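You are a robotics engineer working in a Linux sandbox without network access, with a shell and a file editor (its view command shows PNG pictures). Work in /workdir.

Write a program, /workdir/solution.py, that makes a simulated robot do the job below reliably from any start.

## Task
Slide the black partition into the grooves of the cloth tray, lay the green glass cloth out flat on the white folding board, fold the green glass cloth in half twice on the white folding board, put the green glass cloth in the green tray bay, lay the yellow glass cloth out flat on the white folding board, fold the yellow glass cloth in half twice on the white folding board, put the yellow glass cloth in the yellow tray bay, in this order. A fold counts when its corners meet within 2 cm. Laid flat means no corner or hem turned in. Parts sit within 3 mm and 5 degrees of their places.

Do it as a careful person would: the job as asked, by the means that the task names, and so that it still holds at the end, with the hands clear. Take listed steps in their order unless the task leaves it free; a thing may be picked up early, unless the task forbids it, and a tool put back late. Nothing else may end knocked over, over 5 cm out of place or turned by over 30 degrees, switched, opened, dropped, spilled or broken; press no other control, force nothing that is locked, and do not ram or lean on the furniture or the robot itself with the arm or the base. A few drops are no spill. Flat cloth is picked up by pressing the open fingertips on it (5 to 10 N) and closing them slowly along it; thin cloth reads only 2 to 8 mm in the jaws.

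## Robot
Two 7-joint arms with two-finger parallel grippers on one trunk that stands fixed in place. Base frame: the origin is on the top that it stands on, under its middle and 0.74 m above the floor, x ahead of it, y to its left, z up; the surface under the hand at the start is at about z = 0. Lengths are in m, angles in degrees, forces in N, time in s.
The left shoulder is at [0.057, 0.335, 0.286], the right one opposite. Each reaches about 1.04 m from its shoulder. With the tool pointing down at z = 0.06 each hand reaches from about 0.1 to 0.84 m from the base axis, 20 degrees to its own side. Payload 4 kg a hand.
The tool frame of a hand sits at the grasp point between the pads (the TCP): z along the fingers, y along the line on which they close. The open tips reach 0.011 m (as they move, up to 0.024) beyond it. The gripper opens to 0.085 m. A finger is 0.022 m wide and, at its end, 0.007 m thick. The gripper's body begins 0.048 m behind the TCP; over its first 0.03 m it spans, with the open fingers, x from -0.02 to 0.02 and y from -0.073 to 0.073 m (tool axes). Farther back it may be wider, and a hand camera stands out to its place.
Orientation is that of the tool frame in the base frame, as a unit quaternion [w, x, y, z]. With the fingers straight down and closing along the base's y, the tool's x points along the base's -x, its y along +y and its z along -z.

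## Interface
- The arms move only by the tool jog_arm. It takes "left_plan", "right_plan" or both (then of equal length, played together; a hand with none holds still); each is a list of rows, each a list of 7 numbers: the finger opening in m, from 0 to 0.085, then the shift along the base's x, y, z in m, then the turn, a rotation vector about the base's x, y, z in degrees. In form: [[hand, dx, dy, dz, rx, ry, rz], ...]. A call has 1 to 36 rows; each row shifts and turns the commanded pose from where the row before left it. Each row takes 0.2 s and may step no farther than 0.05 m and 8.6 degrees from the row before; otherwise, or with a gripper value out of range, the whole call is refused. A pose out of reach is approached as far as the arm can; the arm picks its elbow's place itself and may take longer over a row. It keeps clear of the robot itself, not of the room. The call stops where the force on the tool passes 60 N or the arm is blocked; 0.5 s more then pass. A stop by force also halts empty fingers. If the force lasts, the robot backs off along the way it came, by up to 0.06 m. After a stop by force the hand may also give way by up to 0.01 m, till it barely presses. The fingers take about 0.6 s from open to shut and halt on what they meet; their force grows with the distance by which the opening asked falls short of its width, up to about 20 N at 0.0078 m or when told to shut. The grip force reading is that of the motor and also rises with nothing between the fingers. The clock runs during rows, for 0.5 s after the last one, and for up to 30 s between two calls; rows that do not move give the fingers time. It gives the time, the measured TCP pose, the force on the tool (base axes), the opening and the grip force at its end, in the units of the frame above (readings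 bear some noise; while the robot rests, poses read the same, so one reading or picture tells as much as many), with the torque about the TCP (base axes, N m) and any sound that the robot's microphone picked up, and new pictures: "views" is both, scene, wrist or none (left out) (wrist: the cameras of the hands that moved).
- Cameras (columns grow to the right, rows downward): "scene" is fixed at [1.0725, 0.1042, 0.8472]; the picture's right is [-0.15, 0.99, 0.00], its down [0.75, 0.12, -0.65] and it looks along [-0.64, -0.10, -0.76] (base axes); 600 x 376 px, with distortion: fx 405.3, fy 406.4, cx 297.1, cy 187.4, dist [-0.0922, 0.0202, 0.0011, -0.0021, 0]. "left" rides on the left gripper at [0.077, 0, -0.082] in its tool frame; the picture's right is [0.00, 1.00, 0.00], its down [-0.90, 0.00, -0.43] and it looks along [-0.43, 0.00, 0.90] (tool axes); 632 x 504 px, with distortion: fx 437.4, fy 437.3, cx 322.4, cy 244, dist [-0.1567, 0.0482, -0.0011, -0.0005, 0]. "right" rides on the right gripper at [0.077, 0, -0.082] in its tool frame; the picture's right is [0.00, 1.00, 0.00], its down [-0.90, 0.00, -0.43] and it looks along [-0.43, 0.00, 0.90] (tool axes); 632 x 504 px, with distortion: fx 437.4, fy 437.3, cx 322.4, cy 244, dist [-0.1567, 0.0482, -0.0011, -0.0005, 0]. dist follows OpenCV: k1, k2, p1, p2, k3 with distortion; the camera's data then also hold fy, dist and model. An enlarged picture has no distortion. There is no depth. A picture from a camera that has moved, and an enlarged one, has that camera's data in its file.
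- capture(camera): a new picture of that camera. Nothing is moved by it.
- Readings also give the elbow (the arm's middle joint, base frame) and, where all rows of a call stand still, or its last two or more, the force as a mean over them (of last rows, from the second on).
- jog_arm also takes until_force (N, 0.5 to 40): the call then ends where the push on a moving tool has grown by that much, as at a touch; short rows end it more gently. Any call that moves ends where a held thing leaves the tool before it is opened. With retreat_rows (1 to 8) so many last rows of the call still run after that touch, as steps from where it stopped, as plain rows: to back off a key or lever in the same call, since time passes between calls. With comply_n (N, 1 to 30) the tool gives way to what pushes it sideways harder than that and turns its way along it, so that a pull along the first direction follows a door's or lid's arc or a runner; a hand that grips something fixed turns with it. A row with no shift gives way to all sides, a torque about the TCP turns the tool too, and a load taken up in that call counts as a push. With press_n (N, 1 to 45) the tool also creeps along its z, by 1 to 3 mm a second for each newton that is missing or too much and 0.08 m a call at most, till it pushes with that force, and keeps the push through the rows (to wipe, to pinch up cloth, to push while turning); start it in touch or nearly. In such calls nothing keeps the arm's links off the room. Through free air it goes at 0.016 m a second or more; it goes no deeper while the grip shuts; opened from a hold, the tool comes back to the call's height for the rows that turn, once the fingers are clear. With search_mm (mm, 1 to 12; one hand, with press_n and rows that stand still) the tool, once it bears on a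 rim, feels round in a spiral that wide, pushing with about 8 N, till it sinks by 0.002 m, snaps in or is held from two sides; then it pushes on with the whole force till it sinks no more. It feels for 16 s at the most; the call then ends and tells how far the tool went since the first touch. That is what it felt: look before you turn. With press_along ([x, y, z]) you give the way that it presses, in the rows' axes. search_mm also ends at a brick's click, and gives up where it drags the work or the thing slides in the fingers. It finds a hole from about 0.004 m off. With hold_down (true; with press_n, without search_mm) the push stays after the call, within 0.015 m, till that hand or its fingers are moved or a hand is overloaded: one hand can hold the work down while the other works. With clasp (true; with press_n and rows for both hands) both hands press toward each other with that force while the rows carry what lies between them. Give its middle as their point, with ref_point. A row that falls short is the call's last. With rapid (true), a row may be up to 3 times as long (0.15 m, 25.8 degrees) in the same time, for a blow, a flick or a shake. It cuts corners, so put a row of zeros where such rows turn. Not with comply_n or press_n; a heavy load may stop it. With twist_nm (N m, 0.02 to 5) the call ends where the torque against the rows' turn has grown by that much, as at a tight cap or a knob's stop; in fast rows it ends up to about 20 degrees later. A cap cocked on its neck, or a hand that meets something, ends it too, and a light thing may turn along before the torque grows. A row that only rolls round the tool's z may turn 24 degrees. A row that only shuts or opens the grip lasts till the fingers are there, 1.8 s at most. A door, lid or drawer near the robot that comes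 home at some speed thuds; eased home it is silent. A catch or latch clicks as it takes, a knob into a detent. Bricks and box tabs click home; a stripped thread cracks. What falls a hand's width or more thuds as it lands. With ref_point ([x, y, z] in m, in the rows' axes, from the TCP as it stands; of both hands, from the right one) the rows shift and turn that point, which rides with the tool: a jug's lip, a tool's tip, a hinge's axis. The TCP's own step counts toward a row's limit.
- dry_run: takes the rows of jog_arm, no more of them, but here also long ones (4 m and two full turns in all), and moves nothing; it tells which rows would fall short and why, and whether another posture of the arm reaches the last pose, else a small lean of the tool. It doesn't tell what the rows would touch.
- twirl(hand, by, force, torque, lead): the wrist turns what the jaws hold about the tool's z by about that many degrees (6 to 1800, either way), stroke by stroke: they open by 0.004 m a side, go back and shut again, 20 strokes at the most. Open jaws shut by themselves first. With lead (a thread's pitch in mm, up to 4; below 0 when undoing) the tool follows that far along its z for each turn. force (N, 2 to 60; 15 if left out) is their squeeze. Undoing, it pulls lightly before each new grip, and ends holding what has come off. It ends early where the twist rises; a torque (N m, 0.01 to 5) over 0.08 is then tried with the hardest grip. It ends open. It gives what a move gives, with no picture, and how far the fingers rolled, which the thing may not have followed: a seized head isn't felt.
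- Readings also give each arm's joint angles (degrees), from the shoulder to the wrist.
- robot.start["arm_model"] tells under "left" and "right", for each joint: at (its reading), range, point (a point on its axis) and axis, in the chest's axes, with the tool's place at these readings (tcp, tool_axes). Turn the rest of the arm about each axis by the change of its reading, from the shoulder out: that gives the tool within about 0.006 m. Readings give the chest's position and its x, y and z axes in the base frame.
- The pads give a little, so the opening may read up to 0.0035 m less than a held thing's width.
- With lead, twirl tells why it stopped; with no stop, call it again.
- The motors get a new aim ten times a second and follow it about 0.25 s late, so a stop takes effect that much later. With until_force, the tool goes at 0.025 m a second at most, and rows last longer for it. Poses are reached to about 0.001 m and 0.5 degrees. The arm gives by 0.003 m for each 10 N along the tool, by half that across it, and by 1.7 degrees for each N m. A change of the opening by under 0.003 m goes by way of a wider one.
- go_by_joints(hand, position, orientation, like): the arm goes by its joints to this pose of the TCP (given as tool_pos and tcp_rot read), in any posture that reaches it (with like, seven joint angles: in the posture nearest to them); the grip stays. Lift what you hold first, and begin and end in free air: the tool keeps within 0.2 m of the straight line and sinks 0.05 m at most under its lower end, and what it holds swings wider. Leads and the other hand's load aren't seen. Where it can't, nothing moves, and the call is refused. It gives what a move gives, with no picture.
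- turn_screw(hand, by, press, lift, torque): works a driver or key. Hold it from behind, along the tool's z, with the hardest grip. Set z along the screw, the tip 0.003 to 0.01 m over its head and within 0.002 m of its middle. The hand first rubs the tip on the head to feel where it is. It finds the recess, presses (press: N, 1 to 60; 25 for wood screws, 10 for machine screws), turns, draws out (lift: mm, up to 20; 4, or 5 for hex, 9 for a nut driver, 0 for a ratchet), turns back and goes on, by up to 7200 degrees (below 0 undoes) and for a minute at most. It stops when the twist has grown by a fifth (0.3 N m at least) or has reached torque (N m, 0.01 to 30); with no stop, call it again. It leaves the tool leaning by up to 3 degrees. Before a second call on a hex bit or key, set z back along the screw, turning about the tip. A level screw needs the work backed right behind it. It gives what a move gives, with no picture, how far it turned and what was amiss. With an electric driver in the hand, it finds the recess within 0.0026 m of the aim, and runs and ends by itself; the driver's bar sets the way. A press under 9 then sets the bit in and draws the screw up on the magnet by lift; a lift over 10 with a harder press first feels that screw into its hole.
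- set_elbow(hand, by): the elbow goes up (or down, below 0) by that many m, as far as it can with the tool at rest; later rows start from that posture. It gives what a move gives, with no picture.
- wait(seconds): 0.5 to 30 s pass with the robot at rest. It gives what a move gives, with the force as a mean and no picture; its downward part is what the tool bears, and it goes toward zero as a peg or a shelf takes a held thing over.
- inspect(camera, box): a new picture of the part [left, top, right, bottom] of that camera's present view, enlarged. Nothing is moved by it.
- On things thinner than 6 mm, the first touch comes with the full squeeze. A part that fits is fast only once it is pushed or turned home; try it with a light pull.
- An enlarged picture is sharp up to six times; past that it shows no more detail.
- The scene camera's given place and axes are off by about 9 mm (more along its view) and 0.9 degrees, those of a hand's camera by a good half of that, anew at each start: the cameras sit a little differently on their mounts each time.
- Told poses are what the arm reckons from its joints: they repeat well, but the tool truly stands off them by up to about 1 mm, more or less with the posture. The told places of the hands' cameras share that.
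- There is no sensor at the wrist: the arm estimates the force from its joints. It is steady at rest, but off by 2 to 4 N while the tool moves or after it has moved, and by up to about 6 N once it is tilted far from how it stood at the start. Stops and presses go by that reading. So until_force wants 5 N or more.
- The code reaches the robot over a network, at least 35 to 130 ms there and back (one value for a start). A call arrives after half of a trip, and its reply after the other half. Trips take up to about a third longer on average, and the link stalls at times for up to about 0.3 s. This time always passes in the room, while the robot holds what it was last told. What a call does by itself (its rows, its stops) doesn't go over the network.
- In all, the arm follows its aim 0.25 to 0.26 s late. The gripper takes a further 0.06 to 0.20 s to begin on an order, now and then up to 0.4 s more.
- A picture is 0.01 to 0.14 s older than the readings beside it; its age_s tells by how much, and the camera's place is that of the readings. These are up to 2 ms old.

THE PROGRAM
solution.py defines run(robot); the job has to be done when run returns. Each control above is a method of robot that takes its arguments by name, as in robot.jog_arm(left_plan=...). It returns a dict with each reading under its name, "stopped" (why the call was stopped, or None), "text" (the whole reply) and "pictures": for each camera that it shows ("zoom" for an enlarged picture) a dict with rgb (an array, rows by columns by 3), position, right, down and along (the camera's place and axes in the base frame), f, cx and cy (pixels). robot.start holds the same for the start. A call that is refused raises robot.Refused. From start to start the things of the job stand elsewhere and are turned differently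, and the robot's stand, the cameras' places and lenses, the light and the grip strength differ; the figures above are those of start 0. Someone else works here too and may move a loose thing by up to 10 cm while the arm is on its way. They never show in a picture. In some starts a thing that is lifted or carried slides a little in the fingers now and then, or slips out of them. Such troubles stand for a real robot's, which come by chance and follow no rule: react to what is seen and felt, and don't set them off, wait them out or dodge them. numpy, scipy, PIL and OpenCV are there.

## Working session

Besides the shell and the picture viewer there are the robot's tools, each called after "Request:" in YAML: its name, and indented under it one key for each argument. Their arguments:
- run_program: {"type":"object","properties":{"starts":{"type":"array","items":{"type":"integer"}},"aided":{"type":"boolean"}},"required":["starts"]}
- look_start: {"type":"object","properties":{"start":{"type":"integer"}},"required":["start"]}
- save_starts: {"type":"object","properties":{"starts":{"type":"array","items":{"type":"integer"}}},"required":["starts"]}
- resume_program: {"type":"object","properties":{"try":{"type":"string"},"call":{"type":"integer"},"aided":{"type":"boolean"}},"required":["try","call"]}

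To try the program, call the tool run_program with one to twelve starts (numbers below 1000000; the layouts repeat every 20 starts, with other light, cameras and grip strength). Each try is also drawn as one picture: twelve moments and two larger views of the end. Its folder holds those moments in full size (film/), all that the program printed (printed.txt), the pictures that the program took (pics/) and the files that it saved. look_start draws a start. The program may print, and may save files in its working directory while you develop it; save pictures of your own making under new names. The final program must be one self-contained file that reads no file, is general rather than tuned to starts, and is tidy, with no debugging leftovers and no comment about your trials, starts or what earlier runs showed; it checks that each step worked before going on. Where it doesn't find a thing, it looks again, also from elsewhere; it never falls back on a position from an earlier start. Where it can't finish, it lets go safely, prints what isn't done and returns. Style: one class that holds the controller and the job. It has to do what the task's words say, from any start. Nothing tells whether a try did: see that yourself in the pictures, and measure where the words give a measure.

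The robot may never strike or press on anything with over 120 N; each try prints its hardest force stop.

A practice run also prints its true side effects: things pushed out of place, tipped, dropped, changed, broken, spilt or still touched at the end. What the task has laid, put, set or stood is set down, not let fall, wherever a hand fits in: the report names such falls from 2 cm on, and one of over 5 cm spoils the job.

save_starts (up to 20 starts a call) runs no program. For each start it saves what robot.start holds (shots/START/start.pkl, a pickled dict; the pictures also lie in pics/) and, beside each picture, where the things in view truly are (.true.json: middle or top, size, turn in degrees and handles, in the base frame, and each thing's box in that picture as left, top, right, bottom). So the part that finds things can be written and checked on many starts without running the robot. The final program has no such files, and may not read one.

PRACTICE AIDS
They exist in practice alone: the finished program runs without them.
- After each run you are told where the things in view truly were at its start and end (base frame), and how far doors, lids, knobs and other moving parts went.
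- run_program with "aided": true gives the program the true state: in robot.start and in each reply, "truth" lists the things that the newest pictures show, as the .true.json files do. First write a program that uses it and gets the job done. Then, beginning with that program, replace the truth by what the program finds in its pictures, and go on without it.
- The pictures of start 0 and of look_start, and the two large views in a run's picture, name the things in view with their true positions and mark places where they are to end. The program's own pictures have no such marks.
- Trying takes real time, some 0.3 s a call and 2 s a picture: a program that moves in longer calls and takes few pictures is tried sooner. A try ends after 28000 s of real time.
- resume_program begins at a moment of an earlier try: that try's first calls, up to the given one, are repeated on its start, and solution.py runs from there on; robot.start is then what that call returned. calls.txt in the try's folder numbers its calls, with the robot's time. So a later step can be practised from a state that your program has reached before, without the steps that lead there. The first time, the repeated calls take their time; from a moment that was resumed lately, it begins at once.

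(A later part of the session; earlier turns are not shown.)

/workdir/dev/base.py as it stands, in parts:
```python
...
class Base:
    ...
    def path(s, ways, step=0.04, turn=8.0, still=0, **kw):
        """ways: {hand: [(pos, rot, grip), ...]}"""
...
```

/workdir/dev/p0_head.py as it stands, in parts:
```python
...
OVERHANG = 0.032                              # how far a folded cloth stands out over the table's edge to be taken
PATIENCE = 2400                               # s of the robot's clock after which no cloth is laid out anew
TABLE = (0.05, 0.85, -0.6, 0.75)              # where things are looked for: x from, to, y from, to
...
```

Request:
resume_program:
  try: "065_start521"
  call: 154
  aided: true

```text
start 521: the program ran to its end; ended at 320 s after 27 calls; force stops 0; side effects: none; picture: runs/067_start521/film.png
truly, at the start (base frame, m): partition middle [0.32, 0.13, 0.03], turned 90.0 degrees; green glass cloth middle [0.609, -0.178, 0.016], its own corners [[0.603, -0.2, 0.001], [0.715, -0.158, 0.001], [0.601, -0.176, 0.003], [0.593, -0.166, 0.003]], 36% lying open; white folding board top [0.535, 0.105, 0.005], turned 90.0 degrees; green tray bay top [0.614, 0.415, 0.004], turned 90.0 degrees; yellow glass cloth middle [0.338, -0.277, 0.014], its own corners [[0.258, -0.239, 0.003], [0.375, -0.214, 0.001], [0.255, -0.307, 0.001], [0.252, -0.222, 0.001]], 30% lying open; yellow tray bay top [0.426, 0.415, 0.004], turned 90.0 degrees; cloth tray middle [0.52, 0.415, 0.018], turned 90.0 degrees
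truly, at the end (base frame, m): partition middle [0.521, 0.416, 0.034], turned 90.0 degrees; green glass cloth middle [0.612, 0.427, 0.008], its own corners [[0.688, 0.494, 0.007], [0.684, 0.477, 0.012], [0.682, 0.475, 0.005], [0.686, 0.479, 0.007]], 28% lying open; white folding board top [0.535, 0.105, 0.005], turned 90.0 degrees; green tray bay top [0.614, 0.415, 0.004], turned 90.0 degrees; yellow glass cloth middle [0.338, -0.277, 0.014], its own corners [[0.258, -0.239, 0.003], [0.375, -0.214, 0.001], [0.255, -0.307, 0.001], [0.252, -0.222, 0.001]], 30% lying open; yellow tray bay top [0.426, 0.415, 0.004], turned 90.0 degrees; cloth tray middle [0.52, 0.415, 0.018], turned 90.0 degrees
```

```bash
cd /workdir; cp dev/final_a.txt solution.py; grep SAY runs/067_start521/log.txt | cut -c1-220
```

```text
[6 t=273.3] SAY g 0.26/0.27
[59 t=293.0] SAY g 0.23/0.26
[60 t=293.0] SAY P store 0:(238 6 -17) 1:(238 -8 -10) 2:(231 -10 -22) 3:(233 -11 -22) |
[173 t=319.9] SAY P bay 0:(152 389 7) 1:(148 372 12) 2:(146 370 5) 3:(150 374 7) |
[173 t=319.9] SAY bay  max 20 [[-3, -6, -3], [3, 13, -1], [1, -2, -1], [-1, -4, 4]]
[173 t=319.9] SAY walls [0. 0.]
[173 t=319.9] SAY store True
[173 t=319.9] SAY END
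```

```bash
cd /workdir; sed -n 568,760p solution.py; for s in $(seq 514 525); do echo -n "$s: "; awk '$2<260 && NR<130 {c=substr($4,1,1); printf "%s", c} ' runs/065_start$s/calls.txt; echo; done; cat runs/065_start5*/printed.txt | sort | uniq -c
```

```text
    def face_views(self, frame):
        """Two pictures of the partition's face."""
        yaw = min(self.yaws("left", frame[2]), key=lambda y: abs(y - 170))
        return [self.view("left", self.at(frame, 0, y), 0.26, yaw, slant) for y, slant in ((0.03, 28), (-0.03, 20))]

    def measure_plate(self, guess):
        """The partition, standing or lying, if closer views show it near this frame."""
        def fitted(z, *posture):
            near = [frame for pic in views for frame in self.dark_patches(pic, z) if np.linalg.norm(frame[:2] - guess[:2]) < 0.06]
            return self.fit_plate(views, (near + [guess])[0], z, *posture)

        views = self.face_views(guess)
        level = ((PARTITION[2] / 2 + min(self.walls_round(guess), TRAY_FLOOR), True), (0.008, False))
        astride = ((0.053, True, 13), (0.053, True, -13), (0.025, False, 13), (0.025, False, -13))
        for postures in (level, astride):
            best = max((fitted(*posture) for posture in postures), key=lambda plate: plate.share + 0.1 * plate.upright)
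            if best.share > (0.6 if best.upright else 0.85) or self.in_grooves(best):
                return best
        return None

    def find_partition(self):
        """Looks for the partition at the board's near edge, then at the grooves, then all over the table."""
        def finder(pic):
            return next(filter(None, map(self.measure_plate, self.dark_patches(pic, PARTITION[2] / 3)[:2])), None)

        return (finder(self.view("left", self.at(self.board, -BOARD[0] / 2, 0), 0.38, 180, 17)) or self.measure_plate(self.tray)
                or self.search(finder, "partition"))

    def still_stands(self, pic, plate):
        """Whether the picture shows the partition's top edge where it was measured."""
        across = np.linspace(-0.004, 0.004, 17)
        strip = [[self.at(plate.frame, x, y, plate.z + PARTITION[2] / 2) for x in across] for y in np.linspace(-0.05, 0.05, 60)]
        profile = np.median(cv2.remap(pic["rgb"].astype(np.float32), self.project(pic, strip), None, cv2.INTER_LINEAR), axis=0)
        return np.abs(profile[3:] - profile[:-3]).sum(1).max() > 14

    def walls_round(self, frame):
        """The height of the tray's walls if this place lies within them."""
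        return TRAY[2] if np.all(np.abs(self.within(self.tray, frame)) < np.array(TRAY[:2]) / 2) else 0.0

    def close_on_plate(self, centre):
        """Shuts the left hand on the partition's top edge and notes how it sits in the tool frame."""
        self.set_grip(["left"], 0.0, 4)
        tool = self.where("left")
        self.load["left"] = SimpleNamespace(cloth=False, centre=self.attitude(tool).inv().apply(centre - tool[:3]) * [1, 0, 1],
                                            turn=FINGERS_DOWN.inv() * Rotation.from_euler("z", -90, degrees=True))
        return self.holds("left")

    def take_standing(self, plate):
        """Draws the standing partition up out of what holds it."""
        frame, self.grip["left"] = plate.frame, 0.05
        yaw = min(self.yaws("left", frame[2] + 90), key=lambda y: abs(y - 90))
        return (self.travel({"left": self.pose(self.at(frame, 0.03, 0, plate.z + 0.09), yaw)}, rest=2)
                and (not plate.upright or self.still_stands(self.picture("left"), plate))
                and self.move({"left": [self.pose(self.at(frame, 0, 0, plate.z + 0.062), yaw)]}, rest=1)
                and self.move({"left": [self.pose(self.at(frame, 0, 0, plate.z + 0.023), yaw)]}, until_force=8)
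                and self.close_on_plate(self.at(frame, 0, 0, plate.z))
                and self.lift(["left"], 0.032 + self.walls_round(frame), step=0.012))

    def take_lying(self, plate):
        """Picks the lying partition up by its long edges and hands it to the left hand; a tilted one is first laid flat."""
        yaw = min(self.yaws("right", plate.frame[2] + 90), key=lambda y: abs(y + 90))
        place, self.grip["right"] = plate.frame[:2] - 0.06 * self.way(yaw), 0.074
        above, down = (self.by_tips("right", np.append(place, z), yaw, way=self.way(yaw)) for z in (0.04 + self.walls_round(plate.frame), -0.005))
        if not self.travel({"right": above}):
            return False
        self.move({"right": [down]}, step=0.005, until_force=6)
        self.lift(["right"], 0.0035 - GIVE * min(self.force("right")[2], 0))
        self.set_grip(["right"], 0.0, 3)
        self.load["right"] = SimpleNamespace(cloth=False)
        if not (0.04 < self.now["right_opening"] < 0.064 and self.lift(["right"], 0.025 + self.walls_round(plate.frame), step=0.012)):
            return False
        if plate.tilt > 8 or self.now["right_opening"] < 0.055:
            self.move({"right": [self.pose(self.at(self.board, 0, 0.06, self.where("right")[2]), self.board[2] - 90)]}, step=0.03)
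            return False
        centre, sideways = self.at(self.board, 0, 0, 0.065), self.way(self.board[2] + 90)
        giving, taking = self.pose(centre, self.board[2], 45 * sideways), self.pose(centre, self.board[2] + 180, -45 * sideways)
        giving[:3] -= self.attitude(giving).apply([-0.06, 0, self.tip_length(PARTITION[2]) - PARTITION[0] / 2])
        self.grip["left"] = 0.04
        if not (self.move({"right": [giving]}, step=0.03) and self.travel({"left": self.backed(taking, 0.075)})
                and self.holds("right") and self.move({"left": [self.backed(taking, 0.023)]}, until_force=10)
                and self.close_on_plate(centre)):
            return False
        self.set_grip(["right"], OPEN)
        self.load["right"] = None
        self.move({"right": [self.backed(giving, 0.06)]}, step=0.02)
        self.park()
        return self.move({"left": [self.pose(centre + 0.025 * UP, self.board[2] + 180)]}, step=0.02)

    def backed(self, pose, by):
        """This pose, drawn back along the fingers."""
        return pose - np.append(by * self.attitude(pose).apply(UP), np.zeros(3))

    def carry_plate(self, goal):
        """Takes the held partition to this pose; on the way to or from the tray it passes high enough to clear the walls even if it tips."""
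        rise, over = self.where("left"), goal.copy()
        if max(self.within(self.board, pose)[1] for pose in (rise, over)) > 0.05:
            rise[2] = over[2] = 0.145
        return self.move({"left": [rise, over, goal]}, step=0.035, rest=2)

    def check_hold(self):
        """Shows the held partition to the right camera and notes how it sits in the fingers now."""
        hold = self.load["left"]
        if not self.carry_plate(self.pose(self.at(self.board, 0.0, 0.03, 0.095), self.board[2] + 90)):
            return False
        self.raise_elbow("left", 0.15, 0.0)
        tool, attitude = self.where("left"), self.attitude(self.where("left"))
        centre, turn = tool[:3] + attitude.apply(hold.centre), attitude * hold.turn
        self.grip["right"] = OPEN
        watch = self.pose((0, 0, 0), self.board[2] - 5, 28 * self.way(self.board[2]))
        watch[:3] = self.at(self.board, -0.26, 0.0, 0.25) - self.attitude(watch).apply(CAMERA)
        self.travel({"right": watch}, rest=2)
        pic = self.picture("right")
        self.park()

        along, normal, up = turn.apply([0, 1, 0]), turn.apply([1, 0, 0]), attitude.apply(-UP)

        def model(x):
            edges = self.plate_edges(pic, centre + x[0] * along + x[1] * up + x[3] * normal, turn * Rotation.from_euler("x", x[2], degrees=True))
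            return [(pic, [(a + x[4] * out, b + x[4] * out, out, kind) for a, b, out, kind in edges])]

        spread, (x, share) = np.array([0.02, 0.02, 15, 0.004, 0.003]), (np.zeros(5), 0.0)
        for slid, tipped in itertools.product((0, 0.03, -0.03, 0.06, -0.06), (0, 20, -20)):
            if share < 0.85:
                x, share = max((x, share), self.fit(model, [slid, 0, tipped, 0, 0], spread, (0.02, 0.008, 0.003)), key=lambda fit: fit[1])
        slid, sunk, hold.tipped = x[:3] * (np.abs(x[:3]) > (0.0015, 0.004, 1)) * (share > 0.6)
        hold.centre = hold.centre + attitude.inv().apply(slid * along + sunk * up)
        hold.turn = hold.turn * Rotation.from_euler("x", hold.tipped, degrees=True)
        return self.holds("left")

    def over_grooves(self, bottom, shift=0.0):
        """The pose of the left hand that holds the partition in line with the grooves, its lower edge at this height."""
        frame, hold = np.array([*self.tray[:2], self.wrap(self.tray[2], 180)]), self.load["left"]
        attitude = Rotation.from_euler("z", frame[2], degrees=True) * hold.turn.inv()
        return self.as_pose(self.at(frame, 0, shift, bottom + PARTITION[2] / 2) - attitude.apply(hold.centre), attitude, 90)

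    def slide_in(self, shift):
        """Lowers the held partition into the grooves; tells whether it went home."""
        self.follow_tray()
        if not self.carry_plate(self.over_grooves(TRAY[2] + 0.015)):
            return False
        tray = self.fit_tray(self.picture("left"), self.tray)
        if tray is None or not self.holds("left"):
            return False
        if self.tray_moved(tray, 0.0015, 0.6):
            self.tray = tray
        self.move({"left": [self.over_grooves(TRAY[2] + 0.004, shift)]}, step=0.02, rest=1)
        self.move({"left": [self.over_grooves(TRAY_FLOOR - 0.003, shift)]}, step=0.005, until_force=10)
        short = self.where("left")[2] - self.over_grooves(TRAY_FLOOR)[2]
        if short > 0.008 and self.holds("left"):
            self.lift(["left"], TRAY[2] + 0.02 - short, step=0.015)
        return short <= 0.008

    def in_grooves(self, plate):
        return (plate.upright and plate.share > 0.52 and np.all(np.abs(self.within(self.tray, plate.frame)) < (0.004, 0.008))
                and abs(self.wrap(plate.frame[2] - self.tray[2], 180)) < 3)

    def sits_in_grooves(self):
        return self.in_grooves(self.fit_plate(self.face_views(self.tray), self.tray, TRAY_FLOOR + PARTITION[2] / 2, True))

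    def fit_partition(self):
        """One go at bringing the partition from wherever it is into the grooves; tells whether it is seen sitting there."""
        self.follow_tray()
        plate = self.find_partition()
        if self.in_grooves(plate):
            return True
        if plate.upright and self.stand is None and not self.walls_round(plate.frame):
            self.stand = plate.frame
        if not (self.take_standing(plate) if plate.standing else self.take_lying(plate)):
            return False
        shift = 0.0
        for go in range(5):
            if not self.check_hold():
                break
            shift -= 0.001 * np.sign(self.load["left"].tipped) * (go > 0)       # away from the end that met the wall
            if self.slide_in(shift):
                self.let_go(["left"], 0.03)
                if self.sits_in_grooves():
                    return True
                self.park()
                self.follow_tray()
                return self.sits_in_grooves()
        return False

    def set_plate_down(self, hand):
        """Lowers the partition, if this hand still has it, onto the board and lets go."""
        if self.holds(hand):
            here = self.where(hand)
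            here[2] = max(here[2], 0.145 if self.walls_round(here) else 0.06)
            self.move({hand: [here, self.pose(self.at(self.board, 0, 0.03, here[2]), here[3])]}, step=0.03)
            self.lift([hand], -self.where(hand)[2], step=0.005, until_force=6)
            self.lift([hand], 0.001)
        self.let_go([hand], min(self.now[hand + "_opening"] + 0.025, OPEN))

514: jccjcjcjcjcjcjcjcjcjcjcjcjcjcjijcjcjcjcjcjcjcjjjjjjcjicjcjjjjjcjccjcjcjjjjjjjijcjjjjjjjjjjjcjcjccjjjjjjjjjjjcjcjccjjjjjjjjcjcjccj
515: jccjcjcjcjcjcjcjcjcjcjcjcjcjcjijcjcjcjcjcjcjcjjjjjjcjijcjjjjjcjccjcjcjjjjjjjijcjjjjjjjjjjjsijcjjjjjjjjjjcjcjccjjjjjjjjcjcjccjjjcj
516: jcjcjcjcjcjcjcjcjgcjcjcjcjcjcjcjcjijcjcjcjcjcjcjcjjjjjjcjjcjjjjjcjccjscjcjjjjjjjjcjcjjjjjjjjjjjcjcjccjjjjjjjjjjjcjcjccjjjcjcjccjj
517: jccjcjcjcjcjcjcjcjcjcjcjcjcjcjijcjcjcjcjcjcjcjjjjjjcjijcjjjjjcjccjscjcjjjjjjjijcjjjjjjjjjjjijcjjjjjjjjjjjcjcjccjjjcjcjccjjjjjjjjj
518: jccjcjcjcjcjcjcjcjcjcjcjcjcjcjijcjcjcjcjcjcjcjjjjjjcjicjcjjjjjcjccjcjcjjjjjjjijcjjjjjjjjjjjsijcjjjjjjjjjjcjcjccjjjjjjjjcjcjccjjjj
519: jccjcjcjcjcjcjcjcjcjcjcjcjcjcjijcjcjcjcjcjjjjjjcjijcjjjjjcjccjscjcjjjjjjjijcjjjjjjjjjjjsijjjcjcjccjjjjjjjjjjjcjcjccjjjcjcjccjjjcj
520: jccjcjcjcjcjcjcjcjcjcjcjcjcjcjijcjcjcjcjcjcjcjjjjjjcjijjjcjjjjcjcjcjcjcjcjcjcjcjcjcjcjcjcjcjjjjjjjcjijcjjjjjcjccjcjcjjjjjjjijcjjj
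521: jccjcjcjcjcjcjcjcjcjcjcjcjcjcjijcjcjcjcjcjcjcjjjjjjcjijcjjjjjcjccjcjcjjjjjjjijcjjjjjjjjjjjsijcjjjjjjjjjjcjcjccjjjcjcjccjjjjjjccjj
522: jccjcjcjcjcjcjcjcjcjcjcjcjcjcjijcjcjcjcjcjcjcjjjjjjcjijcjjjjjcjccjscjcjjjjjjjijjjjcjjjjjjjijjjjcjjjjjjjijcjjjjjjjjjjjsijcjjjcjcjc
523: jccjcjcjcjcjcjcjcjcjcjcjcjcjcjijcjcjcjcjcjcjcjjjjjsjcjijcjjjjjcjccjcjcjjjjjjjijjjjccjcjcjjjjjjjijcjjjjjjjjjjcjcjccjjjjjjjjcjcjccj
524: jccjcjcjcjcjcjcjcjcjcjcjcjcjcjijcjcjcjcjcjcjcjjjjjjcjijcjjjjjcjccjcjcjjjjjjjijcjjjjjjjjjjjijcjjjjjjjjcjgcjccjjjjjjjjjjjcjscjccjjj
525: jgccjcjcjcjcjcjcjcjcjcjcjcjcjcjijcjcjcjcjcjcjcjjjjjjcjijcjjjjjcjccjscjcjjjjjjjijjjjcjjjjjjjijcjjjjjjjjjjjsijcjjjjjjjjjjcjcjccjjjj
     12 The partition is fitted and both cloths lie folded in their bays.
```

```bash
cd /workdir; sed -n 50,70p runs/065_start520/calls.txt | awk '{printf "%s:%s:%s  ", $1,$2,$4}'; echo; python3 - <<'E'
import glob, os, cv2, numpy as np
R='runs/065_start520/pics/'
fs=sorted(glob.glob(R+'*.png'), key=lambda f:int(os.path.basename(f).split('_')[0]))
print([os.path.basename(f)[:-4] for f in fs[:48]])
sel=[f for f in fs if 44<=int(os.path.basename(f).split('_')[0])<=125][:16]
ims=[]
for f in sel:
    im=cv2.resize(cv2.imread(f),(320,250)); cv2.putText(im,os.path.basename(f)[:-4],(3,20),0,0.6,(0,0,255),2); ims.append(im)
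while len(ims)%4: ims.append(np.zeros_like(ims[0]))
cv2.imwrite('pics/m520.png',np.vstack([np.hstack(ims[i:i+4]) for i in range(0,len(ims),4)]))
E
```

```text
50:73.0:jog_arm  51:75.8:jog_arm  52:75.8:capture  53:78.0:jog_arm  54:78.3:inspect  55:81.5:jog_arm  56:84.7:jog_arm  57:87.2:jog_arm  58:87.3:capture  59:89.5:jog_arm  60:92.8:jog_arm  61:93.9:jog_arm  62:95.9:jog_arm  63:96.0:capture  64:99.2:jog_arm  65:99.3:capture  66:101.8:jog_arm  67:101.9:capture  68:103.3:jog_arm  69:103.3:capture  70:107.4:jog_arm  
['000_scene', '000_left', '000_right', '002_scene', '003_scene', '005_right', '007_right', '010_right', '012_right', '015_right', '017_left', '020_left', '022_left', '025_left', '027_left', '029_left', '032_left', '034_left', '037_zoom', '039_left', '042_left', '044_left', '046_left', '049_left', '051_left', '053_left', '063_right', '065_zoom', '071_right', '077_left', '080_left', '082_left', '084_left', '087_left', '089_left', '091_scene', '093_left', '095_left', '098_left', '100_left', '102_left', '105_left', '107_left', '109_left', '119_right', '121_zoom', '124_left', '131_left']
```

View /workdir/pics/m520.png

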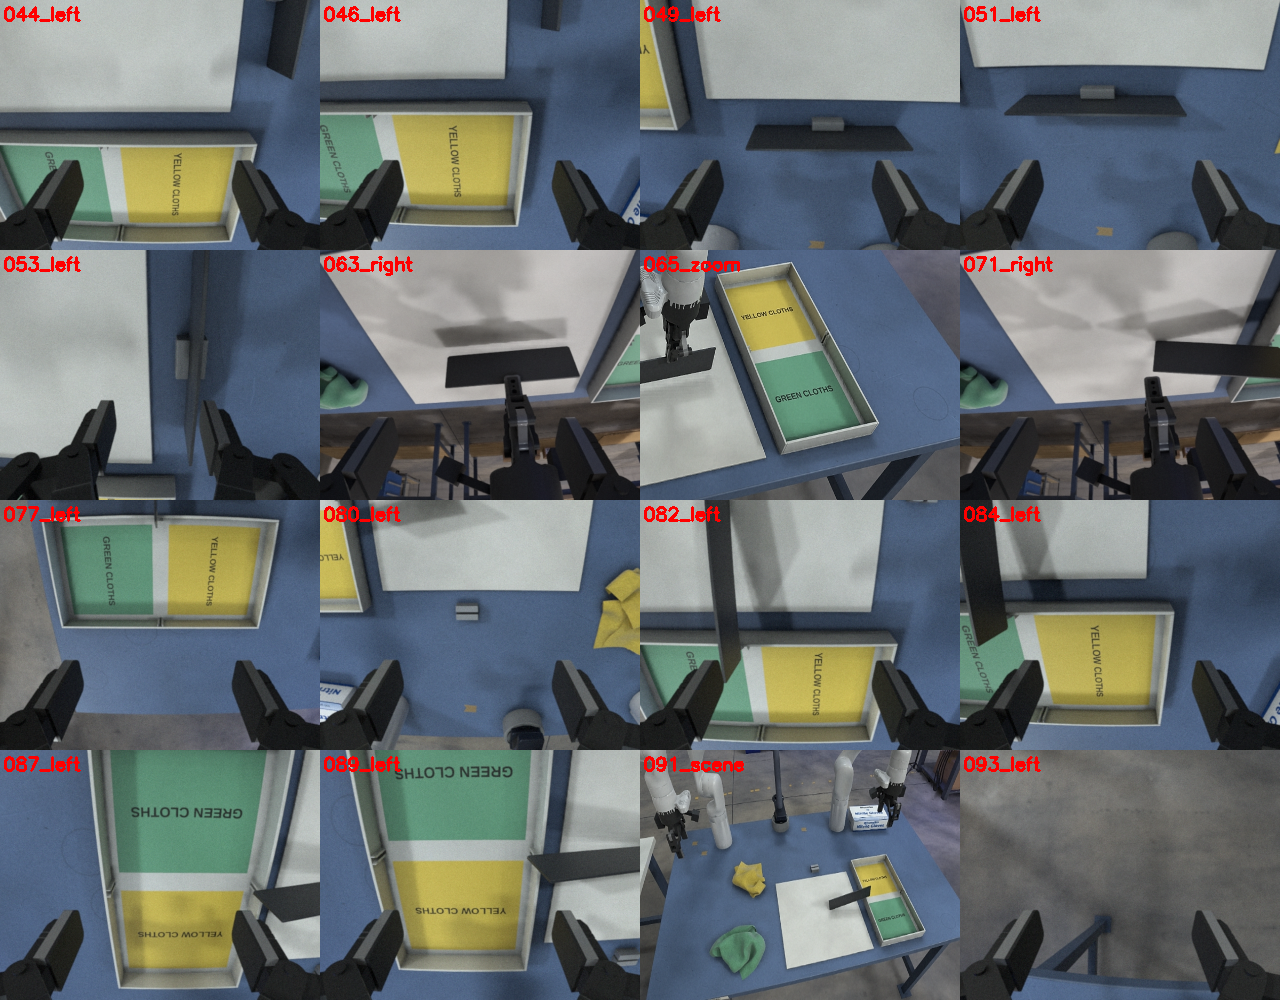

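```bash
cd /workdir; sed -i 's/^PATIENCE = 2400 /PATIENCE = 4000 /' dev/p0_head.py; cat dev/p[0-9]_*.py dev/run_final.txt > solution.py; diff dev/final_a.txt solution.py; diff runs/065_start521/solution.py solution.py | wc -l; python3 -c "import solution; print(solution.run, solution.PATIENCE)"; grep -nE "open\(|pickle|truth|imwrite|Dev\b" solution.py; tail -4 solution.py
```

```text
37c37
< PATIENCE = 2400                               # s of the robot's clock after which no cloth is laid out anew
---
> PATIENCE = 4000                               # s of the robot's clock after which no cloth is laid out anew
4
<function run at 0x7fc7cb798cc0> 4000


def run(robot):
    ClothJob(robot).work()
```

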